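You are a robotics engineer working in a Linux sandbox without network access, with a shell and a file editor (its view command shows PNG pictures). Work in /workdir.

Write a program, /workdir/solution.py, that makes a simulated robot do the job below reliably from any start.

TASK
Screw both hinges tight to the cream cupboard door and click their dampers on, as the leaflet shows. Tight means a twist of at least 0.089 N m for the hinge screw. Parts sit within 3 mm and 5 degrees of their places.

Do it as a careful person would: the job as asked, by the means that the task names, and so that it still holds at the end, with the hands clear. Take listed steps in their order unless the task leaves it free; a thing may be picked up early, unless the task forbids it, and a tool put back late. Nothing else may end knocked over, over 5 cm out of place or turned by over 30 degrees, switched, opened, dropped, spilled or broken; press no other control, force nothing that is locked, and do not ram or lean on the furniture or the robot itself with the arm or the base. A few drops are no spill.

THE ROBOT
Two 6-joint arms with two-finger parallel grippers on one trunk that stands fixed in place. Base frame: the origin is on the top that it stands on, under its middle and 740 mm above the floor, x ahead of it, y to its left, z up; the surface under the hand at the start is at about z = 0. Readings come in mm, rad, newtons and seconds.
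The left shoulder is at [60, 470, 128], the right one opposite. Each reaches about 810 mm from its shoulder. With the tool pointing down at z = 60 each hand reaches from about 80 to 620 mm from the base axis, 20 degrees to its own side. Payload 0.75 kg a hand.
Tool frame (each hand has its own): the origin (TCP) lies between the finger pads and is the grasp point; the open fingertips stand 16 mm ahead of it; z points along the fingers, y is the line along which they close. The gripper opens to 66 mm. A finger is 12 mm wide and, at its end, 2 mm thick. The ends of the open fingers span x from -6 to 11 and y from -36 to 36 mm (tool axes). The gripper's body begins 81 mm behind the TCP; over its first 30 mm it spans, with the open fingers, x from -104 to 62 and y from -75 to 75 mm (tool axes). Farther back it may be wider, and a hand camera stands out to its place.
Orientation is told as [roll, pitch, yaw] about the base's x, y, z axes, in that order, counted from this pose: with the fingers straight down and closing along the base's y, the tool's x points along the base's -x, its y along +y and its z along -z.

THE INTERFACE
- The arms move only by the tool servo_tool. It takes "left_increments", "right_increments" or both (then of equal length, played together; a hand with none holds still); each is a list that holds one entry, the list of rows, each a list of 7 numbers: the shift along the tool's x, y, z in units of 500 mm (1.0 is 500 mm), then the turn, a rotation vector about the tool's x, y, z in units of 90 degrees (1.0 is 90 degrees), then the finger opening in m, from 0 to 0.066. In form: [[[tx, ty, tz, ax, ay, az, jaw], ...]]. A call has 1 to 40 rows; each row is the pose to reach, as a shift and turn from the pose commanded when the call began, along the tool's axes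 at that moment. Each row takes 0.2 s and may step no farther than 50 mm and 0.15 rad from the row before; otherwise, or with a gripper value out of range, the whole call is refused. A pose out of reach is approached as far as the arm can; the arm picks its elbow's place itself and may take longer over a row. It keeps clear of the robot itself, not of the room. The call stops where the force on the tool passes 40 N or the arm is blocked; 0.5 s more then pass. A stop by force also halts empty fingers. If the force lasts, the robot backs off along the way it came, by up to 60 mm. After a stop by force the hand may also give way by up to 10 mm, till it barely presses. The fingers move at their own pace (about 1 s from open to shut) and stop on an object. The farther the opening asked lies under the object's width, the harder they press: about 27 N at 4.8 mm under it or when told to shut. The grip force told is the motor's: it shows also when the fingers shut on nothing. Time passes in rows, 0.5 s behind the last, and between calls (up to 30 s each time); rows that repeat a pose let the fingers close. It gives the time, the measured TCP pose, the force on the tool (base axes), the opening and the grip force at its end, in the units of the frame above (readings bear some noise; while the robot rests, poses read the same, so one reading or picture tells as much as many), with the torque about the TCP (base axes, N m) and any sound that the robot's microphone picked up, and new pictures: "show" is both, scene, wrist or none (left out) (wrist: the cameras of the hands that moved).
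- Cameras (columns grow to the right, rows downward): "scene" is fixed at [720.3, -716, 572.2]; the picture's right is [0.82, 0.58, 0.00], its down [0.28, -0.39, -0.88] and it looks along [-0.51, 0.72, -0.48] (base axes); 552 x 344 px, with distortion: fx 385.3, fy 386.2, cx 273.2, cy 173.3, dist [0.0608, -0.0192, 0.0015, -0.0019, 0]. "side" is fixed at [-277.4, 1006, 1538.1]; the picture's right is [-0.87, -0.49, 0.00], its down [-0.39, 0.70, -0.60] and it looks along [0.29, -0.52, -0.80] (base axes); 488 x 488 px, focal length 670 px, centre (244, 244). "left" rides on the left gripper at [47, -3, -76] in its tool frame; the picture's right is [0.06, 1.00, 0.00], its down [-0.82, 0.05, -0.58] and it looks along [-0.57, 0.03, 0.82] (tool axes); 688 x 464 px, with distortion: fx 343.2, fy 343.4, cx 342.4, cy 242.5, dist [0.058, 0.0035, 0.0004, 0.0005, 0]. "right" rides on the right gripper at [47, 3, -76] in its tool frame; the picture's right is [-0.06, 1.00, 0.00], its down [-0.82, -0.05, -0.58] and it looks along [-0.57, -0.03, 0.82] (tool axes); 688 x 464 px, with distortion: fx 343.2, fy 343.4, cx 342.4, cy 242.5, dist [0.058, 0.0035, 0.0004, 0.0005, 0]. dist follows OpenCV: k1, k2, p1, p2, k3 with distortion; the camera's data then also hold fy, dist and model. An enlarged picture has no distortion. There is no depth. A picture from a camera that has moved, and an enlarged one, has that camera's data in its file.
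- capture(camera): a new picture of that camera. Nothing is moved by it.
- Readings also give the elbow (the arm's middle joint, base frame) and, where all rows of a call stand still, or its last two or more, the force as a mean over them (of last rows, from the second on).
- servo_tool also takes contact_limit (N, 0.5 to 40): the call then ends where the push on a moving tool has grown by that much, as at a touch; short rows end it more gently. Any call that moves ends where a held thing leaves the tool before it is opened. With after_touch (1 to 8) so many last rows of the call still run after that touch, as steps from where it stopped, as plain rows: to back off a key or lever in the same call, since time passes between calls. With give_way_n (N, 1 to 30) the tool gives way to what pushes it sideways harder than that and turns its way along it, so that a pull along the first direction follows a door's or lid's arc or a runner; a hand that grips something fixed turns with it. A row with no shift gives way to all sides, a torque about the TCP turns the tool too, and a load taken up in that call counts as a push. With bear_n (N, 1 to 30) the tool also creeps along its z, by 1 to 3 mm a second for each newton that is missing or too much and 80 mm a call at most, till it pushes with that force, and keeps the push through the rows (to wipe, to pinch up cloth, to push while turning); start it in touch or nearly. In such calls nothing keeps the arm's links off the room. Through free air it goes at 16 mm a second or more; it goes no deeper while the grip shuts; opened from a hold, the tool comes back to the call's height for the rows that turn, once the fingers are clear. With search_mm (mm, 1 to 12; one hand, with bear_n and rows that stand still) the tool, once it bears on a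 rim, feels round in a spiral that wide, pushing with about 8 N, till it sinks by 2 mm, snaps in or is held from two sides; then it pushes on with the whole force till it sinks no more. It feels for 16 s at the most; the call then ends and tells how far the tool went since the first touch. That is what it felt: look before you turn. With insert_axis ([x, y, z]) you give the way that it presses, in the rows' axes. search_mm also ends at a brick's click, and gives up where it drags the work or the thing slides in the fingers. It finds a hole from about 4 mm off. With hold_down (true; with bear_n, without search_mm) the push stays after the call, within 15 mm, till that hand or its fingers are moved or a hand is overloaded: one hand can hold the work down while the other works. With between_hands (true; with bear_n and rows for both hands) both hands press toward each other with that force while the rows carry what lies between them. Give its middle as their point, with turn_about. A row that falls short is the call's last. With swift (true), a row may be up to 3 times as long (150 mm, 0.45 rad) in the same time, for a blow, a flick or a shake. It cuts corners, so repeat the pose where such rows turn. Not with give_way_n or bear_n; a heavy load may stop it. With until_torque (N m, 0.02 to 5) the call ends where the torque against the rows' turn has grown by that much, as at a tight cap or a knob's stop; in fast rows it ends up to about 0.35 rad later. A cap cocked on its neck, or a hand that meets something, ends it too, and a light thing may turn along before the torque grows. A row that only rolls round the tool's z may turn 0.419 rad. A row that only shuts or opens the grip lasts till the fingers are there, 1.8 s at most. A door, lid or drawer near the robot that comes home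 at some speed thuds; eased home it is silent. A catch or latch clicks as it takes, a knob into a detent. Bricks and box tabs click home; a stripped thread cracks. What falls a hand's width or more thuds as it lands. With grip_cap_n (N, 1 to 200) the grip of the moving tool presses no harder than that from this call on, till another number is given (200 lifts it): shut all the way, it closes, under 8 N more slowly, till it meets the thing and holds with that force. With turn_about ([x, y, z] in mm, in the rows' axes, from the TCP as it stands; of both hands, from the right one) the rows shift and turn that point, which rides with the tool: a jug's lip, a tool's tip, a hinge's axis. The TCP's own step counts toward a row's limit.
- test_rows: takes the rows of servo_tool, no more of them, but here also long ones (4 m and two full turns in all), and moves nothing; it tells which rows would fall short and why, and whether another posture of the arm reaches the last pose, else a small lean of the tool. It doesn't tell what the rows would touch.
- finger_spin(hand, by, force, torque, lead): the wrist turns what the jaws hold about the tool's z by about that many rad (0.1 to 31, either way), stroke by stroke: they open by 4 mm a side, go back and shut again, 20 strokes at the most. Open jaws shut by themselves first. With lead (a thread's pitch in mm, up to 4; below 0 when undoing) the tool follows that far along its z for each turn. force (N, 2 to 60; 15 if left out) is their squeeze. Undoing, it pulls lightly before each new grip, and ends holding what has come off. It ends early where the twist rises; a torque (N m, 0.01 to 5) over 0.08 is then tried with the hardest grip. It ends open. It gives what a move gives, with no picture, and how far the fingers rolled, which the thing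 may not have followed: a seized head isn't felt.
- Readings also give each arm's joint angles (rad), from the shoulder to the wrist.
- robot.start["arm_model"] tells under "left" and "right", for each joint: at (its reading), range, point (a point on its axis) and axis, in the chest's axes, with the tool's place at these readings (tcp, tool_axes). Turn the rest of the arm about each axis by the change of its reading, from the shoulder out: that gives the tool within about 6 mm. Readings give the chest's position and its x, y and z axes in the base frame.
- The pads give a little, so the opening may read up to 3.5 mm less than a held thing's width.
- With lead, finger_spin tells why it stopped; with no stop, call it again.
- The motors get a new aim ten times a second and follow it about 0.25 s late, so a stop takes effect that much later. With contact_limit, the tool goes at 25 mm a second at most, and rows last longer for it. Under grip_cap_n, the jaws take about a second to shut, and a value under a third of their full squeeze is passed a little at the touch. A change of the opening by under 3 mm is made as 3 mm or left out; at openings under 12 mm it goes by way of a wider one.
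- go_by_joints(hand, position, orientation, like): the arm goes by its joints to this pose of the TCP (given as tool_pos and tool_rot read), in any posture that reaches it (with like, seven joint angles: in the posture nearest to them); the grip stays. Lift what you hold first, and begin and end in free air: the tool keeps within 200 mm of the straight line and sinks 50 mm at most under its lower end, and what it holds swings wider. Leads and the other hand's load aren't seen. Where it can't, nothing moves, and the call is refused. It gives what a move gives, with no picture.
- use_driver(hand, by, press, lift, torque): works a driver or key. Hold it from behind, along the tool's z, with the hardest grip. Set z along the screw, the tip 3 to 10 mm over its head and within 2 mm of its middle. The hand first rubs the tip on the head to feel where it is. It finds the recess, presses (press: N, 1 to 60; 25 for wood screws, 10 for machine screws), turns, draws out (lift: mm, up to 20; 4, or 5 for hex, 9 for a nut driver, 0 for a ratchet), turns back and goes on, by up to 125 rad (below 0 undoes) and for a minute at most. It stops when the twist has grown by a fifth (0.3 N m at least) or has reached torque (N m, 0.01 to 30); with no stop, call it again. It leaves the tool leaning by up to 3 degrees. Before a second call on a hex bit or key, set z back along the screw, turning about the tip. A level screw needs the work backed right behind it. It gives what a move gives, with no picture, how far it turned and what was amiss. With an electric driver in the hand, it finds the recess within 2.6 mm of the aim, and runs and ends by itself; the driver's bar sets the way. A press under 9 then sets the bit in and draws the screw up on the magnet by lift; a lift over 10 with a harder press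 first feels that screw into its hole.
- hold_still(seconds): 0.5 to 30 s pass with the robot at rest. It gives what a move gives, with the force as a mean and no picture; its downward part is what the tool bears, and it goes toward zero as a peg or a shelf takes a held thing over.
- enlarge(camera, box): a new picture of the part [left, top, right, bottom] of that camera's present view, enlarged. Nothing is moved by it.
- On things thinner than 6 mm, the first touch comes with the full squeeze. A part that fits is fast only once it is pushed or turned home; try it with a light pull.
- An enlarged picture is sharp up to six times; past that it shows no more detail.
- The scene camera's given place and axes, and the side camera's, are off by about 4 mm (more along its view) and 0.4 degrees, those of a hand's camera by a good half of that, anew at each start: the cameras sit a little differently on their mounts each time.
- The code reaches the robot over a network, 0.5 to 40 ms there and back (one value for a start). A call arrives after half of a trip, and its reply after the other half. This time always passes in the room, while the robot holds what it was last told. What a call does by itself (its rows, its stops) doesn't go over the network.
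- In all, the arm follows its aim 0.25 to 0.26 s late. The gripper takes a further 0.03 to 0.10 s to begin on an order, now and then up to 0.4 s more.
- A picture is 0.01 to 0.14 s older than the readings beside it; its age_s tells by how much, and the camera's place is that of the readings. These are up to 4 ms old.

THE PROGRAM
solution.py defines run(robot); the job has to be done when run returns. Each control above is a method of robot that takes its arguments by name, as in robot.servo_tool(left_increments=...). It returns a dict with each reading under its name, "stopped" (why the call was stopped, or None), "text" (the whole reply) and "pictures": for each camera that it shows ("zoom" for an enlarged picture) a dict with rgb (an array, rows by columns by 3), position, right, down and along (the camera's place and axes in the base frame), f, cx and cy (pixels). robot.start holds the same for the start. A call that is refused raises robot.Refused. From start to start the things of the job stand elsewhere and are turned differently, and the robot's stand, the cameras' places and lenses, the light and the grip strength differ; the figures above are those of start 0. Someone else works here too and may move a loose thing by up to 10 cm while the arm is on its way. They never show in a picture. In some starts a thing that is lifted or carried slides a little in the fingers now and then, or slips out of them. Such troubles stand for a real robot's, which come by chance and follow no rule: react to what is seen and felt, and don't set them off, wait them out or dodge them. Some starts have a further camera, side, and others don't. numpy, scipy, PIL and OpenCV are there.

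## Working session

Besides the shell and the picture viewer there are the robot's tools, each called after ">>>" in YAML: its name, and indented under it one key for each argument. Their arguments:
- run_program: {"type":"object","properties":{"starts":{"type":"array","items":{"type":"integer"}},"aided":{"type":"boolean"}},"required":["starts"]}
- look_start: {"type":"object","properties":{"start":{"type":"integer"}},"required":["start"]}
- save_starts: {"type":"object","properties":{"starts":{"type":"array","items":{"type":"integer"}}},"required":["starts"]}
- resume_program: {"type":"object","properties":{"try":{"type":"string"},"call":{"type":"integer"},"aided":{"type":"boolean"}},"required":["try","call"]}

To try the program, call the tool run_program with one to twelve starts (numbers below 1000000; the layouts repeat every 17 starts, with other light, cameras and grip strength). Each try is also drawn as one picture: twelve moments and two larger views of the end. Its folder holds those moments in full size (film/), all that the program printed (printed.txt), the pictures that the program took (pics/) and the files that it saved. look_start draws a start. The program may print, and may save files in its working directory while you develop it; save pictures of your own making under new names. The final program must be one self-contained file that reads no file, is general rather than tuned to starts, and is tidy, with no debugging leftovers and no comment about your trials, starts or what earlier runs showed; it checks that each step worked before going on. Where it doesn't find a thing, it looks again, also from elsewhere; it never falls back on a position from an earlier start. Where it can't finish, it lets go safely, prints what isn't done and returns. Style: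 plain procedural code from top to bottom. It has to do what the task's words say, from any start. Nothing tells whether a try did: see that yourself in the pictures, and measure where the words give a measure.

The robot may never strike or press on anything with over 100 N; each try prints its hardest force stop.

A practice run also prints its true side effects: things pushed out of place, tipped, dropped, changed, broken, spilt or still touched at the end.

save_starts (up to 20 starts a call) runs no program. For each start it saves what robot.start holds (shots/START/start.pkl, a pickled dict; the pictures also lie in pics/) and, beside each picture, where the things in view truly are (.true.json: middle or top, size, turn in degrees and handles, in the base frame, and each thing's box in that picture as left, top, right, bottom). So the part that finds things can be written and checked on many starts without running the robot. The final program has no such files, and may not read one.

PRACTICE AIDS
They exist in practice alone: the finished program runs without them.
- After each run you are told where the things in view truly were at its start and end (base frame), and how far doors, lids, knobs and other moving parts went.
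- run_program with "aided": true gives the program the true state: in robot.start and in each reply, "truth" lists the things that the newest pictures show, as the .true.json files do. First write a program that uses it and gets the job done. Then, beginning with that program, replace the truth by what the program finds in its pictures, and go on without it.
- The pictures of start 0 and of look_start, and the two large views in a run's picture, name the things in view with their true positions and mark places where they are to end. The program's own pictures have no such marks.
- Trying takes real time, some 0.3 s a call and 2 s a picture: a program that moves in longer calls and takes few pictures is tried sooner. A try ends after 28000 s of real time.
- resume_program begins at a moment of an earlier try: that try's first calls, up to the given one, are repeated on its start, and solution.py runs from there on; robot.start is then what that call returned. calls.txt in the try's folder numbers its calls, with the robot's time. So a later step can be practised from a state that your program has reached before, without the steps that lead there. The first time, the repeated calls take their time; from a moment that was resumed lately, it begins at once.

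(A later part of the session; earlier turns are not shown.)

```bash
cd /workdir && cat src/e_room.py src/z_run.py dev.py head.py ed.py
```

```text
# ---------------------------------------------------------------- a height map of the bench, and routes over it

CELL = 3.0
CORNER = np.array([-450.0, -720.0, 0.0])
CELLS = grid(np.arange(270), np.arange(480), [0]).reshape(270, 480, 3) * CELL + CORNER
FLOOR = np.where(np.all(abs(CELLS[..., :2]) < DOOR_HALF, -1), DOOR_TOP, 0.0)
LOW = 32.0          # no loose part or batten is higher
TALL = 275.0        # nothing on the bench is higher
PARKED = {1: np.array([0, -0.49, 1.68, 0, 1.65, 0]), -1: np.array([0, -0.7, 2.3, 0, -0.45, 0])}


def cell_of(points):
    index = np.round((np.asarray(points)[..., :2] - CORNER[:2]) / CELL).astype(int)
    return np.clip(index[..., 0], 0, FLOOR.shape[0] - 1), np.clip(index[..., 1], 0, FLOOR.shape[1] - 1)


def disc(centre, radius):
    return norm(CELLS[..., :2] - np.asarray(centre)[:2], axis=-1) < radius


def widened(heights, margin):
    size = 2 * int(round(margin / CELL)) + 1
    return cv2.dilate(heights.astype(np.float32), cv2.getStructuringElement(cv2.MORPH_ELLIPSE, (size, size)))


def footprint(points, margin):
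    mask = np.zeros(FLOOR.shape, np.uint8)
    cv2.fillConvexPoly(mask, cv2.convexHull(np.column_stack(cell_of(points)[::-1]).astype(np.int32)), 1)
    return widened(mask, margin) > 0


def update_heights(job):
    job['heights'] = np.maximum(job['tall'], FLOOR + LOW * job['occupied'])
    job['padded'] = widened(job['heights'], 15)
    job['roomy'] = np.maximum(job['padded'], LOW) + 8
    job['snug'] = np.maximum(job['heights'], LOW) + 3


def shell(x0, x1, y0, y1, z0, z1, spacing=16):
    """Points on the faces of a box."""
    points = grid(*[np.linspace(a, b, int((b - a) / spacing) + 2) for a, b in ((x0, x1), (y0, y1), (z0, z1))])
    return points[np.any((points == [x0, y0, z0]) | (points == [x1, y1, z1]), axis=1)]


HAND_POINTS = np.vstack([shell(-25, 25, -75, 75, -97, -72), shell(41, 62, -12, 12, -93, -70),
                         shell(-118, -40, -23, 23, -136, -92), shell(-36, 36, -36, 36, -235, -100, 30)])
HAND_BALLS = np.array([[0, 32, -64, 67], [0, -32, -64, 67], [5, 31, -10, 44], [5, -31, -10, 44]])     # centre and radius
TIGHT = np.array([18, 0, 0])        # the slack that a hand may take up to reach a thing


def body_points(arm, q):
    """Points on the hand, on what it holds and, last, on the forearm, when the motors read q."""
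    corners = np.hstack([finger_points(arm['jaw'] or arm['width'], sign).reshape(4, 4, 3) for sign in (-1, 1)])
    fingers = [a + (b - a) * t for a, b in zip(corners, corners[1:]) for t in np.arange(5) / 5]
    load = [] if arm['load'] is None else [apply(arm['held'], arm['load']['hull'])]
    elbow, wrist, tool, _ = chain(arm['side'], q + arm['offset'])
    forearm = np.linspace(wrist, elbow, 8)[:, None] + 36 * grid([-1, 1], [-1, 1], [-1])
    return apply(arm['base'], np.vstack([apply(tool, np.vstack([HAND_POINTS] + fingers + load)), forearm.reshape(-1, 3)]))


def shoulder_of(arm):
    return apply(arm['base'], SHOULDER[arm['side']])


def elbow_room(arm, q, points, others):
    """By how much the hand keeps off its arm's foot and upper arm, and these points of the arm off some others."""
    elbow, _, tool, _ = chain(arm['side'], q)
    foot = SHOULDER[arm['side']] * [1, 1, 0]
    balls = apply(tool, HAND_BALLS[:, :3]) - foot
    off_foot = np.hypot(np.maximum(norm(balls[:, :2], axis=1) - 80, 0), np.maximum(balls[:, 2] - 75, 0)) - HAND_BALLS[:, 3]
    upper_arm = apply(arm['base'], np.linspace(SHOULDER[arm['side']], elbow, 9))
    return np.array([off_foot.min() - 14, cdist(points[:-32:2], upper_arm).min() - 62, cdist(points[::3], others).min() - 45])


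def is_clear(arm, q, heights, others, slack=0):
    """Whether the arm keeps over these heights, and has its elbow room but for some slack."""
    points = body_points(arm, q)
    return np.all(points[:, 2] >= heights[cell_of(points)]) and np.all(elbow_room(arm, q, points, others) + slack > 0)


def other_points(arm):
    return body_points(arm['other'], arm['other']['q'])[::2]


def lifted(arm, q, height, back=0):
    """The joints with the hand raised and drawn back: along a straight line if it can be, else by the shoulder alone."""
    tool = tool_at(arm, q)
    straight = joints_for(arm, shifted(tool, UP * height - level(q[0]) * back))
    if within_range(straight) and abs(straight - q).max() < 1.2:
        return straight
    return q - np.array([0, height / max(norm((tool[:3, 3] - shoulder_of(arm))[:2]), 250), 0, 0, 0, 0])


def route(job, arm, goal, heights):
    """The stops of a low way over these heights to the goal's joint readings, or None."""
    others = other_points(arm)

    def open_leg(start, end, ground=heights, slack=0):
        count = int(abs(end - start).max() / 0.04) + 1
        steps = sorted(np.arange(count + 1) / count, key=lambda t: abs(t - 0.5))
        return all(is_clear(arm, start + (end - start) * t, ground, others, slack) for t in steps)

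    def ways_up(q):
        """The poses in the clear to which the hand can rise without coming much nearer to anything."""
        slack = np.maximum(-elbow_room(arm, q, body_points(arm, q), others), 0) + [3, 5, 12]
        ground = job['tall'] - 3 if is_clear(arm, q, job['tall'] - 3, others, slack) else FLOOR - 99
        ups = []
        for back in (0, -50, 60, 140):
            if len(ups) < 3:
                ups += [up for up in (lifted(arm, q, height, back) for height in (0, 15, 30, 55, 90, 140, 200, 280))
                        if within_range(up, 0.0) and open_leg(up, up) and open_leg(q, up, ground, slack)]
        return ups

    if not is_clear(arm, goal, FLOOR - 9, others, TIGHT):
        return None
    pairs = sorted(itertools.product(enumerate(ways_up(arm['q'])), enumerate(ways_up(goal))), key=lambda pair: pair[0][0] + pair[1][0])
    drawn_back = [np.r_[q[0], PARKED[arm['bent']][1:]] for q in (arm['q'], (arm['q'] + goal) / 2, goal)]
    for via in ([], drawn_back[1:2], drawn_back[::2]):
        for (_, up), (_, over) in pairs:
            stops = [up] + via + [over]
            if all(open_leg(a, b) for a, b in zip(stops, stops[1:])):
                stops = [arm['q']] + stops + [goal]
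                return [b for a, b in zip(stops, stops[1:]) if abs(b - a).max() > 1e-4]
    return None


def travel(robot, job, arm, goal):
    """Takes the arm to these joint readings; the other one makes way. False if there is no way or it was stopped."""
    if not arm['synced']:
        synchronise(robot, arm)
    stops, other = route(job, arm, goal, job['roomy']), arm['other']
    if stops is None and other['load'] is None:
        way_out = route(job, other, PARKED[other['bent']], job['roomy'])
        if way_out and swing(robot, other, way_out):
            stops = route(job, arm, goal, job['roomy'])
    if stops is None:
        stops = route(job, arm, goal, job['snug'])
    return stops is not None and (not stops or swing(robot, arm, stops))


def park(robot, job, arm):
    return abs(arm['q'] - PARKED[arm['bent']]).max() < 0.1 or travel(robot, job, arm, PARKED[arm['bent']])


def effort(arm, q):
    return abs(q - arm['q']) @ [2, 2, 1.5, 1, 1, 0.6]


def leaned(yaw, toward, angle):
    """A tool rotation with the fingers swung from straight down toward a heading."""
    return turn(np.cross(-UP, level(toward)) * angle) @ attitude(yaw)


def aimed(arm, target, rotation, distance, slant):
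    """The tool pose that puts the camera this far from a target, on a line of sight that slants from the fingers."""
    sight = np.array([-np.sin(slant), 0, np.cos(slant)])
    return pose(target - rotation @ (sight * distance + arm['mount'][:3, 3]), rotation)


def viewpoints(job, arm, tools):
    """The joint readings of those tool poses that the arm can take with room to spare."""
    others = other_points(arm)
    for tool in tools:
        q = joints_for(arm, tool)
        if within_range(q, 0.1) and is_clear(arm, q, job['roomy'], others):
            yield q


def in_sight(job, eye, target):
    """Whether no tall thing and no fitted part comes between an eye and a target."""
    line = np.linspace(eye, target + direction(eye - target) * 8, 80)
    return np.all(line[:, 2] > job['tall'][cell_of(line)])


def watch_posts(job, arm, target, distances, tilts, headings=np.arange(36) * np.pi / 18):
    """Joint readings from which the camera sees a target, each with its line of sight.

    The line takes one of the headings; its length and its tilt from the vertical lie within the given ranges.
    """
    random, others, posts = job['random'], other_points(arm), []
    for _ in range(2500):
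        rotation = leaned(random.uniform(-np.pi, np.pi), random.choice(headings), random.uniform(*tilts))
        sight, distance, slant = rotation[:, 2], random.uniform(*distances), random.uniform(0.25, 0.8)
        q = joints_for(arm, aimed(arm, target, rotation @ about_y(slant), distance, slant))
        if (within_range(q, 0.1) and in_sight(job, target - sight * distance, target) and is_clear(arm, q, job['roomy'], others)
                and cdist(target - np.outer(np.arange(50, distance, 8), sight), others).min() > 22):
            posts.append((q, sight))
        if len(posts) > 40:
            break
    return posts


# ---------------------------------------------------------------- the job

HINGE_SLOTS = [pose(bore + UP * 2.8) for bore in BORES[::-1]]
SCREWS_ON_HINGE = [pose(place + UP * SEATED) for place in SCREW_PLACES]
DAMPER_ON_HINGE = pose([SOCKET, 0, 10.8])


def without(slots, others):
    return [slot for slot in slots if not any(slot is other for other in others)]


def screw_is_in(robot, job, slot):
    """Whether a screw's head shows over the hole of a slot, at any height."""
    arm = min(job['arms'].values(), key=lambda arm: (arm['load'] is not None, norm(shoulder_of(arm) - slot[:3, 3])))
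    set_calibration(arm, arm['fit'])
    park(robot, job, arm['other'])
    for q, _ in watch_posts(job, arm, slot[:3, 3], (160, 280), (0.5, 1.0))[:3]:
        frames = [shifted(slot, -UP * depth) for depth in np.arange(0, SEATED, 2)]
        if travel(robot, job, arm, q) and match(zoom(robot, arm, slot[:3, 3], 22), head_model, frames, 3, 0.3, [1, 1, 1, 0.1, 0.1, 0.1]) is not None:
            return True
    return False


def fasten(robot, job, slots):
    """Stands a screw in each slot and drives them all; one that falls out is stood up again. Gives the slots that aren't done."""
    empty = slots
    for _ in range(3):
        empty = install(robot, job, SCREW, empty, start_screw)
        if not without(slots, empty):
            break
        slots = drive_screws(robot, job, without(slots, empty)) + empty
        if not slots or job['arms']['right']['load']:
            break
        for slot in without(slots, empty):
            if not screw_is_in(robot, job, slot):
                empty = empty + [slot]
                survey_again(robot, job, disc(slot[:3, 3], 130))
    return slots


def assemble(robot, job):
    """Takes the leaflet's steps in their order. Gives a list of what isn't done."""
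    if not get_ready(robot, job):
        return ['anything, as the door was not found']
    hinges = without(HINGE_SLOTS, install(robot, job, HINGE, HINGE_SLOTS, fit_hinge))
    loose = fasten(robot, job, [hinge @ place for hinge in hinges for place in SCREWS_ON_HINGE])
    dampers = [hinge @ DAMPER_ON_HINGE for hinge in hinges]
    if not job['arms']['right']['load']:
        dampers = install(robot, job, DAMPER, dampers, click_damper_on)
    missing = len(HINGE_SLOTS) - len(hinges)
    counts = {'hinges to set in': missing, 'screws to tighten': len(loose) + 2 * missing, 'dampers to click on': len(dampers) + missing,
              'drivers to put back': int(job['home'] is not None)}
    return [f'{count} {what}' for what, count in counts.items() if count]


def run(robot):
    job = new_job(robot)
    undone = assemble(robot, job)
    left, right = job['arms'].values()
    if park(robot, job, right):
        travel(robot, job, left, lookout(left, 1.0))
    print('Not done: ' + ', '.join(undone) if undone else 'Both hinges are screwed tight and both dampers are on.')
# ---- dev only
import pickle, time, os
np.set_printoptions(precision=2,suppress=True,linewidth=200)
LOG=[]; PICS=[]
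class Spy:
    def __init__(s,robot,n=0): s.r=robot; s.start=robot.start; s.Refused=robot.Refused; s.n=n; s.truth=robot.start.get('truth'); s.t=robot.start.get('time')
    def __getattr__(s,name):
        def f(**k):
            s.n+=1
            r=getattr(s.r,name)(**k)
            if 'time' in r: s.t=r['time']
            if s.n>1600: raise RuntimeError('too long')
            LOG.append((s.n,name,k,{a:b for a,b in r.items() if a not in('pictures',)}))
            return r
        return f
def keep(robot,tag,p,**k):
    if p is not None: PICS.append(dict(p,tag=tag,n=robot.n,free=p['free'].astype(np.uint8),**k))
    return p
def save(robot,name,state):
    for a in state['arms'].values(): a['kind']=a['load']; a['load']=a['load'] and dict(name=a['load']['name'])
    kinds=[a.pop('kind') for a in state['arms'].values()]
    pickle.dump((robot.n,state,{k:{a:b for a,b in v.items()} for k,v in robot.start['pictures'].items()}),open(f'{name}.pkl','wb')); print('%s@%d'%(name,robot.n),end=' ')
    for a,k in zip(state['arms'].values(),kinds): a['load']=k
def load(robot,path):
    n,state,pics=pickle.load(open('/workdir/'+path,'rb')); robot.n=n; robot.start=dict(robot.start,pictures=pics); rekind(state); return state
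def dump():
    pickle.dump(LOG,open('log.pkl','wb')); pickle.dump(PICS,open('pics.pkl','wb'))
def say(robot,arm,tag='',goal=None,point=(0,0,16)):
    r=arm['reply']; h=arm['side']; t=tool_now(arm)
    print(robot.n,tag,h[0],'p',apply(t,point),'' if goal is None else 'miss %s %s'%(apply(t,point)-apply(goal,point),np.degrees(gap(t,goal)[3:])),'F',r[h+'_ft_force'],'w',r[h+'_grip_width'],r[h+'_gripper_force'],r['stopped'] or '')
rad=np.radians

def spy_on(robot):
    """keeps every hand picture, tagged by its caller"""
    import sys
    g=globals(); dress0=g['dress']
    def dress1(p,arm):
        out=dict(dress0(p,arm),n=robot.n)
        PICS.append(dict(out,rgb=cv2.imencode('.jpg',out['rgb'],[cv2.IMWRITE_JPEG_QUALITY,97,cv2.IMWRITE_JPEG_SAMPLING_FACTOR,cv2.IMWRITE_JPEG_SAMPLING_FACTOR_444])[1],free=np.packbits(out['free']>0.5),tag=sys._getframe(2).f_code.co_name,n=robot.n,side=arm['side'],q=arm['q'],width=arm['width'],cream=arm.get('cream'),tool=tool_now(arm)))
        return out
    g['dress']=dress1
def show(v):
    if isinstance(v,np.ndarray) and v.shape==(4,4): return '<%s z%s>'%(v[:3,3].round(1),v[:3,2])
    if isinstance(v,dict): return v.get('name') or v.get('side','job')[0]
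    if isinstance(v,(tuple,list)): return '('+' '.join(show(x) for x in v[:5])+')' if len(v)<6 else '[%d]'%len(v)
    if isinstance(v,(float,np.floating)): return '%.2f'%v
    return str(v)
OUT=[]
def note(*a): OUT.append(' '.join(x if isinstance(x,str) else show(x) for x in a))
def trace(robot):
    """logs the main steps to trace.txt"""
    g=globals()
    def wrap_(name,after):
        if name not in g: return
        f=g[name]
        def w(*a,**k):
            n=robot.n; r=f(*a,**k); x=after(r,*a,**k)
            if x is not None: note('%d-%d'%(n,robot.n),name,*x)
            return r
        g[name]=w
    def fit_note(r,p,model,frames,radius,step,spread,axes,lying):
        for P in PICS[-2:]:
            if P['n']==p.get('n'): P.setdefault('fits',[]).append((model.__name__,r[0],P['pose']@inverse(p['pose'])@r[1],frames[0]))
        return model.__name__,'q',r[0],r[1],'d',gap(r[1],frames[0])[:3] if len(frames)<8 else ''
    wrap_('best_fit',fit_note)
    wrap_('hint',lambda r,j,k:(k,r))
    wrap_('survey_again',lambda r,*a:('',))
    wrap_('travel',lambda r,ro,j,a,q:None if r else ('FAILED',a,q,a['reply']['stopped']))
    wrap_('play',lambda r,ro,a,aims:None if r else ('STOP',a,a['reply']['stopped'],[k for k in a['reply'] if 'reach' in k],apply(tool_now(a),[0,0,16]),a['width']))
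    wrap_('hover',lambda r,ro,a,goal,pt,*x:(a,r is not None,'at',apply(tool_now(a),pt),'miss',apply(tool_now(a),pt)-apply(goal,pt)))
    def held(a): return 'held',a['held'][:3,3],'p%.0f'%np.degrees(np.arctan2(-a['held'][0,2],-a['held'][2,2])),'skew%.0f'%np.degrees(a['held'][1,2]),'w',a['width']
    wrap_('find_load',lambda r,p,a,m:(a,r,*held(a),'at',load_now(a)[:3,3]))
    wrap_('register',lambda r,p,a,*x:(a,r,a['base'][:3,3]-(pose(a['fit'][12:15]*CALIBRATION_SPREAD[12:15],turn(a['fit'][15:]*CALIBRATION_SPREAD[15:]))@a['first base'])[:3,3]))
    wrap_('sight_screw',lambda r,ro,a,h:(a,'blind',r,*held(a),'tip',apply(load_now(a),[0,0,-15])-h[:3,3],'axis',load_now(a)[:3,2]))
    wrap_('post_watcher',lambda r,ro,j,w,t,e:(w,r,camera_now(w)[:3,3]-t,e-t))
    wrap_('choose_way',lambda r,*a:(r[0],r[2]))
    wrap_('pick',lambda r,ro,j,a,k,f,gr:(a,k,r,f[:3,3],'w',a['width']))
    for nm in ('push_screw_in','start_screw','fit_hinge','click_damper_on','set_in'): wrap_(nm,lambda r,ro,j,a,*x:(a,r,x[-1][:3,3] if nm!='set_in' and hasattr(x[-1],'shape') else '',a['heard']))
    wrap_('find_handle',lambda r,ro,a,f:(r,'' if r is None else gap(r,f)[:3],'' if r is None else np.degrees(gap(r,f)[3:]),'tool',tool_now(a)[:3,3]))
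    wrap_('check_driver',lambda r,ro,a:(r,'grip',a['held'][:3,3],'tip',apply(a['held'],DRIVER_TIP),a['width']))
    wrap_('sight_bit',lambda r,ro,a,m,s,rr:(None if r is None else r[1],camera_now(a['other'])[:3,3]-s[:3,3]))
    wrap_('locate_bit',lambda r,ro,j,a,m,s,rr:(r,apply(a['held'],DRIVER_TIP),'tip',apply(load_now(a),DRIVER_TIP)-s[:3,3]))
    for nm in ('put_aside','screw_is_in','take_driver','return_driver','drive_screw','bend_wrist','locate_driver'): wrap_(nm,lambda r,*a:(r,))
    wrap_('draw_out',lambda r,ro,a,p:(nose_miss(a,p),a['reply']['right_ft_force']))
    wrap_('relay_way',lambda r,*a:(r[0],r[1],r[3]))
    wrap_('lay_down',lambda r,*a:(r,))
    wrap_('rise',lambda r,ro,a,h,*x:None)
    wrap_('seen_near',lambda r,ro,a,k,s:(None if r is None else gap(r,s),))
    wrap_('install',lambda r,ro,j,k,s,f:(k,'left',len(r),'t',robot.t))
    play0=g['play']
    import sys
    def play1(ro,a,aims):
        r=play0(ro,a,aims); who=sys._getframe(1).f_code.co_name
        if who in ('set_in','push_screw_in','pick','press_till_snap','feed','return_driver','drive_screw','click_damper_on'):
            note(str(robot.n),'  play in',who,'nose',apply(tool_now(a)@a['held'],a['load']['nose']) if a['load'] else '','tips',apply(tool_now(a),[0,0,16]),'F',a['reply'][a['side']+'_ft_force'],a['heard'])
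        return r
    g['play']=play1
def upgrade(job,hinges=True):
    L,R=job['arms']['left'],job['arms']['right']; L['other'],R['other']=R,L
    for a in job['arms'].values():
        if len(a['fit'])==24: a['fit']=np.delete(a['fit'],range(6,12)); a['failures']=[]; calibrate(a)
    if hinges:
        job['tall'][(job['tall']<40)]=0
        for s in HINGE_SLOTS: mark_fitted(job,HINGE,s)
    update_heights(job); return job
def rekind(job):
    for a in job['arms'].values():
        if a['load']: a['load']=globals()[a['load']['name'].upper()]
real_run=run
def saving(robot):
    g=globals()
    def after(name,tag):
        f=g[name]
        def w(ro,job,*a):
            r=f(ro,job,*a); t=tag(*a); note('##',t,str(robot.n))
            if not os.path.exists(t+'.pkl'): save(robot,t,job)
            return r
        g[name]=w
    after('get_ready',lambda:'cal'); after('install',lambda k,*a:k['name']+'s'); after('drive_screws',lambda *a:'driven')
def run(robot):
    robot=Spy(robot); spy_on(robot); trace(robot); saving(robot)
    try: main(robot)
    finally: dump(); open('trace.txt','w').write('\n'.join(OUT)+'\n')
def revive(robot,run,name='screws'):
    """job state at the resumed moment of a run, from its log"""
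    import re
    job=load(robot,'runs/%s/%s.pkl'%(run,name)); L=pickle.load(open('/workdir/runs/%s/log.pkl'%run,'rb')); aims={}
    for n,nm,k,r in L:
        if nm=='go_by_joints': aims[k['hand']]=pose(k['position'],Rotation.from_euler('xyz',k['orientation']).as_matrix()@DOWN)
        if nm=='servo_tool':
            s=list(k)[0].split('_')[0]; row=np.array(k[s+'_increments'][0][-1]); job['arms'][s]['jaw']=row[6]*1000
            if s in aims: aims[s]=aims[s]@pose(row[:3]*500,turn(row[3:6]*np.pi/2))
        if r.get('time')==robot.start['time']: break
    robot.n=n; take_readings(job['arms']['left'],r)
    for s,a in job['arms'].items(): a['aim']=backward(s,aims[s],a['bent'])
    arm=job['arms']['right']; tip=None
    for l in open('/workdir/runs/%s/trace.txt'%run):
        m=re.match(r'\d+-(\d+) locate_bit True \[(.*?)\]',l)
        if m and int(m.group(1))<=n: tip=np.array(m.group(2).split(),float)
    if tip is not None and arm['width']<45:
        arm['load'],arm['weight']=DRIVER,DRIVER['weight']; arm['held']=aligned(tip,-tip,inverse(DRIVER_GRIP))@pose(-DRIVER_TIP); job['home']=job['driver']; map_tool_block(job,BLOCK_TOP+2)
    return job
SCREW_SLOTS=[h@p for h in HINGE_SLOTS for p in SCREWS_ON_HINGE]
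DAMPER_SLOTS=[h@DAMPER_ON_HINGE for h in HINGE_SLOTS]
def sub(path,old,new,count=1):
    s=open(path).read(); assert old in s,(path,old); open(path,'w').write(s.replace(old,new) if count==0 else s.replace(old,new,count))
def between(path,a,b,new):
    s=open(path).read(); i=s.index(a); j=s.index(b,i) if b else len(s); open(path,'w').write(s[:i]+new+s[j:])
A,B,C,D,R,F,G,H,I,Z=['src/%s.py'%n for n in 'a_geometry b_motion c_door d_parts e_room f_survey g_find h_handle i_driver z_run'.split()]
```

```bash
cd /workdir && cat src/g_find.py src/h_handle.py
```

```text
# ---------------------------------------------------------------- the kinds of parts, and finding them

LYING_SCREW = about_y(np.radians(-81))


def screw_grip(pitch):
    """The tool's pose on the head of a lying screw, with the fingertips just on the table."""
    return pose([0, 0, 1.4], LYING_SCREW.T @ attitude(np.pi, pitch)) @ pose([-1, 0, -11.8 - 2.6 * pitch])


def side_grips(point, pitches):
    return [pose(point, attitude(yaw, pitch)) for pitch in pitches for yaw in (np.pi, 0)]


def probes(*radii):
    """The offsets at which a place is tried, the likeliest first."""
    return np.vstack([np.zeros((1, 3))] + [ring([0, 0, 0], radius, 6)[0][[0, 3, 1, 4, 2, 5]] for radius in radii])


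def slips(pivot, pitches, skews=(0,)):
    """The ways in which a part may have turned in the fingers, about its own axes."""
    return [swivelled(pose(), pivot, turn([skew, pitch, 0])) for pitch in pitches for skew in skews]


def kind_of_part(**traits):
    return dict(traits, hull=np.vstack([shell(*box) for box in traits['boxes']]))


# For each kind: its shape and how it rests; the grain of its fit; its grips, the best first; its width in the fingers and
# their opening; how it may shift in them; how far over its place it is lined up, and how exactly.
HINGE = kind_of_part(
    name='hinge', model=hinge_model, colour='metal', size=108, patch=60, grain=2.0,
    boxes=[(-18, 19, -32, 32, -2, 0), (-16, 16, -16, 16, -14, -2), (-88, -9, -8, 8, 2, HINGE_ARM_TOP)],
    rests=[pose([0, 0, 17], about_y(-0.21)), pose([0, 0, 14])], wobble=[2, 0.05, 0.08],
    grips=side_grips([-35, 0, 17], (0, 0.3, -0.3, 0.55, -0.55)), width=16.2, opening=38, touch=0,
    slips=slips([-35, 0, 7], (0, -0.12, 0.12, -0.25, 0.25)), slack=[3, 0.6, 3, 0.015, 0.1, 0.015],
    nose=[0, 0, -14], turns=[0], lead_in=14, accuracy=0.6)
SCREW = kind_of_part(
    name='screw', model=screw_model, colour='metal', size=20, patch=15, grain=0.6,
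    boxes=[(-4, 4, -4, 4, -SCREW_LENGTH, HEAD_HEIGHT)],
    rests=[pose([0, 0, 4.4], LYING_SCREW)], wobble=[0.4, 0.08, 0.08],
    grips=[screw_grip(pitch) for pitch in (0.66, 0.61, 0.56, 0.3, 0)], width=7.9, opening=20, touch=2.2,
    slips=slips([0, 0, 2], [0], (0, -0.08, 0.08, -0.16, 0.16, -0.24, 0.24)), slack=[0.7, 0.7, 0.5, 0.1, 0.02, 0.1],
    nose=[0, 0, -SCREW_LENGTH], turns=np.arange(36) * np.pi / 18, lead_in=9.5, accuracy=0.3)
DAMPER = kind_of_part(
    name='damper', model=damper_model, colour='orange', size=56, patch=27, grain=1.2,
    boxes=[(-21, 34, -11, 11, 0, DAMPER_TOP)], rests=[pose()], wobble=[0.8, 0.02, 0.02],
    grips=side_grips([0, 0, 21], (0, 0.25, -0.25, 0.5, -0.5)), width=22.3, opening=42, touch=0,
    slips=slips([0, 0, 11], (0, -0.12, 0.12, -0.25, 0.25)), slack=[3, 0.6, 2, 0.015, 0.08, 0.015],
    nose=[0, 0, 0], turns=[0], lead_in=10, accuracy=0.5)


def resting(place, yaw, rest):
    return pose(place * [1, 1, 0] + UP * FLOOR[cell_of(place)], about_z(yaw)) @ rest


def middle_of(kind, frame):
    return apply(frame, (kind['hull'].min(0) + kind['hull'].max(0)) / 2)


def hint(job, kind):
    """The likeliest place on the map for a loose part of this kind that has not been tried, or None."""
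    seen = np.clip(job['votes'][kind['colour']] / 2, 0, 1) * job['occupied'] * job['bench']
    size = int(kind['patch'] / CELL) | 1
    alone = 1 - cv2.blur(job['occupied'].astype(np.float32), (3 * size, 3 * size))
    score = cv2.blur(seen.astype(np.float32), (size, size)) * alone * ~job['tried']
    return CELLS[np.unravel_index(score.argmax(), score.shape)] if score.max() > 0.08 else None


def find_lying(picture, kind, frames, radius, step):
    """The pose of a part that lies near one of the frames, or None. On the door a screw may show by its thread alone."""
    frame = match(picture, kind['model'], frames, radius, step, [5, 5, *kind['wobble'], 0.15], lying=True)
    if frame is None and kind is SCREW and picture and 'rough' not in picture and FLOOR[cell_of(frames[0][:3, 3])]:
        return find_lying(roughened(picture, frames[0][:3, 3]), kind, frames, radius, step)
    return frame


def inspect(robot, job, kind, place, radius):
    """Looks from above for a part that lies within a radius of a place. Gives its pose, or None."""
    target = resting(place, 0, pose([0, 0, 8]))[:3, 3]
    near = 140 + kind['size'] + radius / 2
    frames = [resting(place, yaw, rest) for yaw in np.arange(0, 2 * np.pi, 6 * kind['grain'] / kind['size']) for rest in kind['rests']]
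    for arm in sorted(job['arms'].values(), key=lambda arm: norm(shoulder_of(arm) - target)):
        arm['jaw'] = 66.0
        set_calibration(arm, arm['fit'])
        park(robot, job, arm['other'])
        posts = watch_posts(job, arm, target, (near, near + 30), (0, 0.3)) or watch_posts(job, arm, target, (near, near + 90), (0, 0.7))
        if posts and travel(robot, job, arm, min((q for q, _ in posts), key=lambda q: effort(arm, q))):
            return find_lying(zoom(robot, arm, target, radius + 0.7 * kind['size']), kind, frames, radius, kind['grain'])
    return None


def find_part(robot, job, kind):
    """The pose of a loose part of this kind. The bench is surveyed anew when the map's hints run out."""
    for attempt in range(3):
        if attempt:
            survey_again(robot, job, job['bench'])
        for _ in range(8):
            place = hint(job, kind)
            if place is None:
                break
            job['tried'] |= disc(place, kind['patch'])
            frame = inspect(robot, job, kind, place, 8 + 0.4 * kind['size'])
            if frame is not None and job['bench'][cell_of(apply(frame, kind['hull']))].any():
                return frame
    return None


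def mark(job, kind, frame, there):
    """Enters a loose part in the map, or wipes its colour from it."""
    cells = footprint(apply(frame, kind['hull']), 5 if there else 12)
    job['votes'][kind['colour']][cells] = 3 * there
    job['occupied'] |= cells & there
    update_heights(job)


def mark_fitted(job, kind, frame):
    for box in kind['boxes']:
        corners = apply(frame, shell(*box))
        job['tall'] = np.maximum(job['tall'], footprint(corners, 3) * corners[:, 2].max())
    cells = footprint(apply(frame, kind['hull']), 6)
    job['occupied'] &= ~cells
    job['bench'] &= ~cells
    update_heights(job)
# ---------------------------------------------------------------- choosing grips

APPROACH = 40.0         # the height over a grip from which a hand looks at it


def crowding(job, arm, tool, jaw):
    """How awkward this pose is for the hand, by its joints and the things about; infinite if it can't be taken."""
    q, raised = joints_for(arm, tool), joints_for(arm, shifted(tool, UP * APPROACH))
    if not (within_range(q, 0.09) and within_range(raised, 0.06)) or abs(q - raised).max() > 0.6:
        return np.inf
    hand = dict(arm, jaw=jaw, load=None)
    points = body_points(hand, q)
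    finger_ends = norm(points - tool[:3, 3], axis=1) < jaw / 2 + 25
    depths = job['heights'][cell_of(points)] - points[:, 2]
    room = elbow_room(hand, q, points, shoulder_of(arm['other'])[None])
    if (depths[~finger_ends].max() > -3 or np.any(room + TIGHT < 0)
            or np.any(points[:, 2] < np.maximum(job['tall'], FLOOR)[cell_of(points)] - 3)):
        return np.inf
    near_misses = np.clip(job['padded'][cell_of(points)] + 6 - points[:, 2], 0, 10)[~finger_ends]
    limits = np.r_[q - LOWEST, HIGHEST - q, abs(q[4]) - 0.2]
    return (0.01 * np.maximum(depths[finger_ends], 0).sum() + 0.02 * near_misses.sum() + 20 * np.maximum(0.3 - limits, 0).sum()
            + 0.4 * max(4 - room[0], 0) + 0.3 * abs(q[3]) + sum(6 * np.exp(-(norm(q - failure) / 0.25) ** 2) for failure in arm['failures']))


def best_place(job, arm, kind, grip, slot):
    """The cost and pose of the easiest way in which the arm can set a part into a slot with this grip."""
    ways = [(np.inf, None)]
    for place in (slot @ pose(rotation=about_z(angle)) for angle in kind['turns']):
        eye = apply(place @ grip, arm['mount'][:3, 3]) + UP * kind['lead_in']
        if kind is not SCREW or eye[2] > slot[2, 3] + 18 and in_sight(job, eye, apply(slot, SCREW_HOLE)):
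            toward_other = direction((eye - place[:3, 3])[:2]) @ direction((shoulder_of(arm['other']) - place[:3, 3])[:2])
            unsure = 10 * max(toward_other - 0.7, 0) + 8 * max(0.9 - joints_for(arm, place @ grip)[4], 0) if kind is SCREW else 0
            ways.append((crowding(job, arm, place @ grip, kind['opening']) + unsure, place))
    return min(ways, key=lambda way: way[0])


def list_ways(job, kind, slots):
    """For each arm and grip that can fill one of the slots, the earlier the better: cost, arm, grip and slot."""
    ways = []
    for arm, (rank, grip) in itertools.product(job['arms'].values(), enumerate(kind['grips'])):
        costs = [best_place(job, arm, kind, grip, slot)[0] + 0.7 * rank + 10 * order for order, slot in enumerate(slots)]
        if min(costs) < np.inf:
            ways.append((min(costs), arm, grip, int(np.argmin(costs))))
    return ways


def direct_way(job, kind, frame, ways):
    """The cheapest of the ways for a part that lies at this pose."""
    ways = [(cost + crowding(job, arm, frame @ grip, kind['opening']), arm, grip, slot) for cost, arm, grip, slot in ways]
    return min([(np.inf, None, None, None)] + ways, key=lambda way: way[0])


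def relay_way(job, kind, frame, takers, ways):
    """Cost, arm, grip and a free spot where one of the takers can lay the part down so that it can be fitted from there."""
    free = job['bench'] & (widened(job['occupied'] | ~job['bench'], 18 + kind['size'] / 10) == 0)
    cells, best = CELLS[free], (np.inf, None, None, None)
    nearness = np.exp(-norm(cells - middle_of(kind, frame), axis=1) / (3 * kind['size'] + 60))
    found = 0
    for place in job['random'].choice(cells, 1500, p=nearness / nearness.sum()) if len(cells) and takers else []:
        spot = resting(place, job['random'].uniform(-np.pi, np.pi), kind['rests'][0])
        if not free[cell_of(apply(spot, kind['hull']))].all():
            continue
        cost = (direct_way(job, kind, spot, ways)[0] if ways is not None else 0) + norm((spot - frame)[:3, 3]) / 100 + FLOOR[cell_of(place)] / 4
        for first_cost, arm, grip in takers if cost < np.inf else []:
            total = cost + first_cost + crowding(job, arm, spot @ grip, kind['opening'])
            best = min(best, (total, arm, grip, spot), key=lambda way: way[0])
        found += cost < np.inf and best[0] < np.inf
        if found > 40:
            break
    return best


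def skewed(frame, grip, angle):
    """A grip on a lying part, turned about the vertical. The fingers turn the part into line as they shut."""
    return inverse(frame) @ swivelled(pose(), apply(frame @ grip, [0, 0, 13]), about_z(angle)) @ frame @ grip


def choose_way(job, kind, frame, ways):
    """The arm and grip for a loose part, and the slot that it goes to; no slot if it has to be laid down first."""
    cost, arm, grip, index = direct_way(job, kind, frame, ways)
    if cost < min([way[0] for way in ways] + [np.inf]) + 6:
        return arm, grip, index
    holds = [(0.3 * rank + 8 * abs(skew), skewed(frame, hold, skew + reverse))
             for rank, hold in enumerate(kind['grips']) for skew in (0, 0.55, -0.55) for reverse in (0, np.pi)]
    takers = [(crowding(job, taker, frame @ hold, kind['opening']) + cost, taker, hold) for taker in job['arms'].values() for cost, hold in holds]
    relay = relay_way(job, kind, frame, sorted((taker for taker in takers if taker[0] < np.inf), key=lambda taker: taker[0])[:8], ways)
    return (arm, grip, index) if cost <= relay[0] + 1 else (relay[1], relay[2], None)


# ---------------------------------------------------------------- picking up and laying down


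def holding(arm):
    return arm['load'] is not None and abs(arm['width'] - arm['load']['width']) < 1.5 + 0.08 * arm['load']['width']


def load_now(arm):
    return tool_now(arm) @ arm['held']


def find_load(picture, arm, model):
    """Measures in a picture of the hand's own camera how the load sits in the fingers. False if it doesn't show."""
    kind, frame = arm['load'], load_now(arm)
    if kind is SCREW and picture is not None:
        picture = roughened(picture, frame[:3, 3])
    found = match(picture, model, [frame @ slip for slip in kind['slips']], 6, 0.5 * kind['grain'], kind['slack'], tool_now(arm)[:3, :3])
    if found is not None:
        arm['held'] = inverse(tool_now(arm)) @ (aligned(found[:3, 3], found[:3, 2], frame) if kind is SCREW else found)
    return found is not None


def check_grip(robot, arm):
    kind = arm['load']
    return holding(arm) and find_load(zoom(robot, arm, middle_of(kind, load_now(arm)), 0.55 * kind['size'] + 4), arm, kind['model'])


def let_go(robot, arm, height=APPROACH):
    """Opens the fingers without a jerk and takes the hand up and away."""
    opening, arm['load'], arm['weight'] = arm['load']['opening'], None, 0.0
    relax(robot, arm)
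    set_jaw(robot, arm, opening)
    rise(robot, arm, height, 8)
    set_jaw(robot, arm, 66)


def approach(robot, job, arm, kind, frame, grip):
    """Takes the open hand over a part that was seen at this pose. Gives its pose as seen from there, or None."""
    arm['jaw'] = 66.0
    set_calibration(arm, arm['fit'])
    if not travel(robot, job, arm, joints_for(arm, shifted(frame @ grip, UP * APPROACH))):
        return None
    middle = middle_of(kind, frame)
    frames = [swivelled(pose(), middle, about_z(step * 6 * kind['grain'] / kind['size'])) @ frame for step in range(-4, 5)]
    return find_lying(zoom(robot, arm, middle, 0.55 * kind['size'] + 12), kind, frames, 12, 0.7 * kind['grain'])


def pick(robot, job, arm, kind, frame, grip):
    """Takes up the part under the hand. False if the grip fails."""
    arm['jaw'], above = kind['opening'], 6 + kind['lead_in'] / 2
    plunge = hover(robot, arm, shifted(frame @ grip, UP * above), [0, 0, 12], 0.4 + kind['accuracy'], above + kind['touch'])
    arm['load'], arm['held'], arm['heard'] = kind, inverse(grip), ''
    if plunge and play(robot, arm, plunge):
        set_jaw(robot, arm, 0)
    if not holding(arm):
        let_go(robot, arm)
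        return False
    mark(job, kind, frame, False)
    rise(robot, arm, 28, 6)
    check_grip(robot, arm)
    return True


def carry(robot, job, arm, place):
    """Takes the load to a pose and measures its grip there."""
    return holding(arm) and travel(robot, job, arm, joints_for(arm, place @ inverse(arm['held']))) and check_grip(robot, arm)


def lay_down(robot, job, arm, ways):
    """Lays the load on a free spot from which it can be fitted. Gives its pose there, or None if it was lost."""
    kind, spot = arm['load'], None
    for _ in range(4):
        if holding(arm):
            spot = relay_way(job, kind, load_now(arm), [(0, arm, inverse(arm['held']))], ways)[3]
        if spot is not None and holding(arm):
            carry(robot, job, arm, shifted(spot, UP * 25))
            if norm(gap(spot, load_now(arm))[:2]) < 20 + 0.2 * kind['size']:
                break
        spot = None
    if holding(arm):
        if spot is None or not within_range(joints_for(arm, spot @ inverse(arm['held'])), 0.0):
            points = body_points(arm, arm['q'])
            spot = shifted(load_now(arm), -UP * (points[:, 2] - np.maximum(FLOOR, job['tall'])[cell_of(points)]).min())
        slide(robot, arm, shifted(spot @ inverse(arm['held']), -UP * 2.5), 6)
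    placed = holding(arm)
    let_go(robot, arm, APPROACH if placed else 5)
    if placed:
        mark(job, kind, spot, True)
    return spot if placed else None


# ---------------------------------------------------------------- fitting parts

FINGERTIPS = np.array([2.0, 0.0, 16.0])
SCREW_HOLE = np.array([0, 0, -9.8])         # the hole in the flange, from under the head of a screw that stands in it


def line_up(robot, arm, place, depth):
    """Holds the load's nose right over where it is at this place. Gives the aims that take it that much deeper, or None."""
    kind = arm['load']
    goal = shifted(place, UP * kind['lead_in']) @ inverse(arm['held'])
    return hover(robot, arm, goal, apply(arm['held'], kind['nose']), kind['accuracy'], kind['lead_in'] + depth)


def nose_miss(arm, place):
    return apply(load_now(arm), arm['load']['nose']) - apply(place, arm['load']['nose'])


def press_till_snap(robot, arm, point, forces):
    """Pushes a point of the tool down harder and harder till something is heard to snap in."""
    aim = arm['aim']
    for force in forces:
        if 'snap' in arm['heard'] or not play(robot, arm, [aim + strain(arm, arm['q'], -UP * f, point) for f in (force - 2, force, force)]):
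            break
    return 'snap' in arm['heard']


def bring_over(robot, job, arm, slot):
    """Carries the load to a little over a slot. Gives the pose that it is to take there, or None."""
    cost, place = best_place(job, arm, arm['load'], inverse(arm['held']), slot)
    return place if cost < np.inf and carry(robot, job, arm, shifted(place, UP * (16 + arm['load']['lead_in']))) else None


def set_in(robot, job, arm, slot, forces):
    """Lowers the load into a slot, a little off the middle if it stays out. The fingers stay shut."""
    kind = arm['load']
    for offset in probes(1.3):
        for _ in range(3):
            if crowding(job, arm, slot @ inverse(arm['held']), kind['opening']) == np.inf:
                return False
            plunge, before = line_up(robot, arm, shifted(slot, offset), 3.5), nose_miss(arm, slot)
            if not plunge or not check_grip(robot, arm):
                return False
            if norm(nose_miss(arm, slot) - before) < 2 * kind['accuracy']:
                break
        play(robot, arm, plunge)
        if press_till_snap(robot, arm, apply(arm['held'], kind['nose']), forces) or holding(arm) and nose_miss(arm, slot)[2] < 2.8:
            return True
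        rise(robot, arm, kind['lead_in'], 5)
        if not check_grip(robot, arm):
            return False
    return False


def seen_near(robot, arm, kind, slot):
    """The pose of a part at or near its slot, as the hand over it sees it, or None."""
    picture = zoom(robot, arm, middle_of(kind, slot), 0.55 * kind['size'] + 10)
    return match(picture, kind['model'], [slot], 6, 0.6 * kind['grain'], [2, 2, 2, 0.06, 0.06, 0.06])


def is_in(frame, slot):
    return frame is not None and norm(gap(slot, frame)[:3]) < 3 and norm(gap(slot, frame)[3:]) < 0.07


def fit_hinge(robot, job, arm, slot):
    """Sets the held hinge into its bore and lets go. True if it then lies flat in it."""
    if bring_over(robot, job, arm, slot) is None or not set_in(robot, job, arm, slot, []):
        return False
    let_go(robot, arm)
    return is_in(seen_near(robot, arm, HINGE, slot), slot)


def post_watcher(robot, job, watcher, target, first_eye):
    """Takes a hand to where its camera sees a target from low down, across the line of sight of a first eye."""
    first = heading(target - first_eye)
    set_calibration(watcher, watcher['fit'])
    posts = watch_posts(job, watcher, target, (160, 280), (0.7, 1.2), first + np.outer([-1, 1], np.arange(0.7, 2.5, 0.1)).ravel())
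    posts.sort(key=lambda post: 0.02 * effort(watcher, post[0]) + 0.5 * abs(post[1][2]) - abs(np.sin(heading(post[1]) - first)))
    return any(travel(robot, job, watcher, q) for q, _ in posts[:4])


def sight_screw(robot, arm, hole):
    """Measures the held screw against its hole in the pictures of both hands. Gives the hand that fails to show them, or None."""
    watcher = arm['other']
    own, side = (zoom(robot, viewer, hole[:3, 3] + UP * 9, 19) for viewer in (arm, watcher))
    if not register(own, arm, screw_hole_model, hole, 4, 0.3) or not find_load(own, arm, screw_model):
        return arm
    if not register(side, watcher, screw_hole_model, hole, 4, 0.3):
        return watcher
    frame, side = load_now(arm), without_fingers(roughened(side, hole[:3, 3]), arm)
    frames = [swivelled(frame, [0, 0, -8], about_y(pitch)) for pitch in np.arange(-6, 7) * 0.08]
    again = match(side, shank_model, frames, 6, 0.3, [1, 1, 1, 0.05, 0.05, 0.05])
    if again is None:
        return watcher
    arm['held'] = inverse(tool_now(arm)) @ placed_by_two_views(side, again, own, frame, -SCREW_LENGTH)
    return None


def push_screw_in(robot, job, arm, place):
    """Lines the held screw up with its hole and pushes it in. False if the hand has to go about it in another way."""
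    hole, blind, misses = pose(apply(place, SCREW_HOLE)), arm['other'], 0
    for attempt in range(10):
        if misses > 2 or not holding(arm) or crowding(job, arm, place @ inverse(arm['held']), SCREW['opening']) == np.inf:
            break
        if blind is arm['other'] and not post_watcher(robot, job, blind, hole[:3, 3], camera_now(arm)[:3, 3]):
            break
        plunge = line_up(robot, arm, place, 3)
        if not plunge:
            break
        blind = sight_screw(robot, arm, hole)
        misses += blind is not None
        if blind is None and norm(nose_miss(arm, place)[:2]) < 0.45 + 0.05 * attempt and load_now(arm)[2, 2] > np.cos(0.1):
            play(robot, arm, plunge[:-1])
            if holding(arm) and find_load(zoom(robot, arm, place[:3, 3], 15), arm, started_model):
                miss = gap(load_now(arm), place)
                if miss[2] < 1.5 and norm(miss[:2]) < 2:
                    return play(robot, arm, plunge[-1:])
            rise(robot, arm, SCREW['lead_in'] + 3, 5)
            check_grip(robot, arm)
    rise(robot, arm, 12, 5)
    return False


def start_screw(robot, job, arm, slot):
    """Stands the held screw in its hole while the other hand watches, and lets go. True if it stays standing."""
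    for _ in range(3):
        place = bring_over(robot, job, arm, slot) if park(robot, job, arm['other']) else None
        if place is None:
            break
        if push_screw_in(robot, job, arm, place):
            let_go(robot, arm)
            picture = zoom(robot, arm['other'], slot[:3, 3], 15)
            frame = match(picture and roughened(picture, slot[:3, 3]), started_model, [slot], 3, 0.3, [1, 1, 1, 0.1, 0.1, 0.1])
            return frame is not None and frame[2, 2] > np.cos(0.2)
        arm['failures'].append(joints_for(arm, place @ inverse(arm['held'])))
    return False


def click_damper_on(robot, job, arm, slot):
    """Presses the held damper onto its hinge, with the fingertips if the grip can't push hard enough. True if it snaps in."""
    arm['heard'] = ''
    if bring_over(robot, job, arm, slot) is None or not set_in(robot, job, arm, slot, (6, 10, 14, 18)):
        return False
    grip = slot @ inverse(arm['held'])
    let_go(robot, arm)
    if 'snap' not in arm['heard'] and is_in(seen_near(robot, arm, DAMPER, slot), slot):
        set_jaw(robot, arm, 10)
        on_top = pose(apply(slot, UP * DAMPER_TOP), grip[:3, :3]) @ pose(-FINGERTIPS)
        plunge = hover(robot, arm, shifted(on_top, UP * 8), FINGERTIPS, 1.0, 9)
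        if plunge and play(robot, arm, plunge):
            press_till_snap(robot, arm, FINGERTIPS, (8, 14, 20, 25, 30))
        rise(robot, arm, APPROACH, 8)
        set_jaw(robot, arm, 66)
    return 'snap' in arm['heard'] and is_in(seen_near(robot, arm, DAMPER, slot), slot)


def find_again(robot, job, kind, place):
    """The pose of a part that was last known to be near this place. Without it, the map is renewed round the place."""
    frame = inspect(robot, job, kind, place, 16 + 0.4 * kind['size'])
    if frame is None:
        survey_again(robot, job, disc(place, 130 + kind['size'] / 2))
    return frame


def install(robot, job, kind, slots, fit):
    """Fills the slots with loose parts of a kind. Gives the slots that stay empty."""
    slots, frame = list(slots), None
    job['tried'][:] = False
    for _ in range(7 * len(slots) + 6):
        frame = find_part(robot, job, kind) if slots and frame is None else frame
        if frame is None:
            break
        ways = list_ways(job, kind, slots)
        arm, grip, index = choose_way(job, kind, frame, ways)
        if arm is None:
            frame = None
            continue
        park(robot, job, arm['other'])
        seen = approach(robot, job, arm, kind, frame, grip)
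        if seen is not None and crowding(job, arm, seen @ grip, kind['opening']) == np.inf:
            frame = seen
        elif seen is None or not pick(robot, job, arm, kind, seen, grip):
            arm['failures'].append(joints_for(arm, frame @ grip))
            frame = find_again(robot, job, kind, middle_of(kind, frame))
        elif index is not None and fit(robot, job, arm, slots[index]):
            mark_fitted(job, kind, slots.pop(index))
            frame = None
        else:
            frame = lay_down(robot, job, arm, ways) if arm['load'] else None
            if frame is None:
                frame = find_again(robot, job, kind, middle_of(kind, load_now(arm)))
    return slots
```

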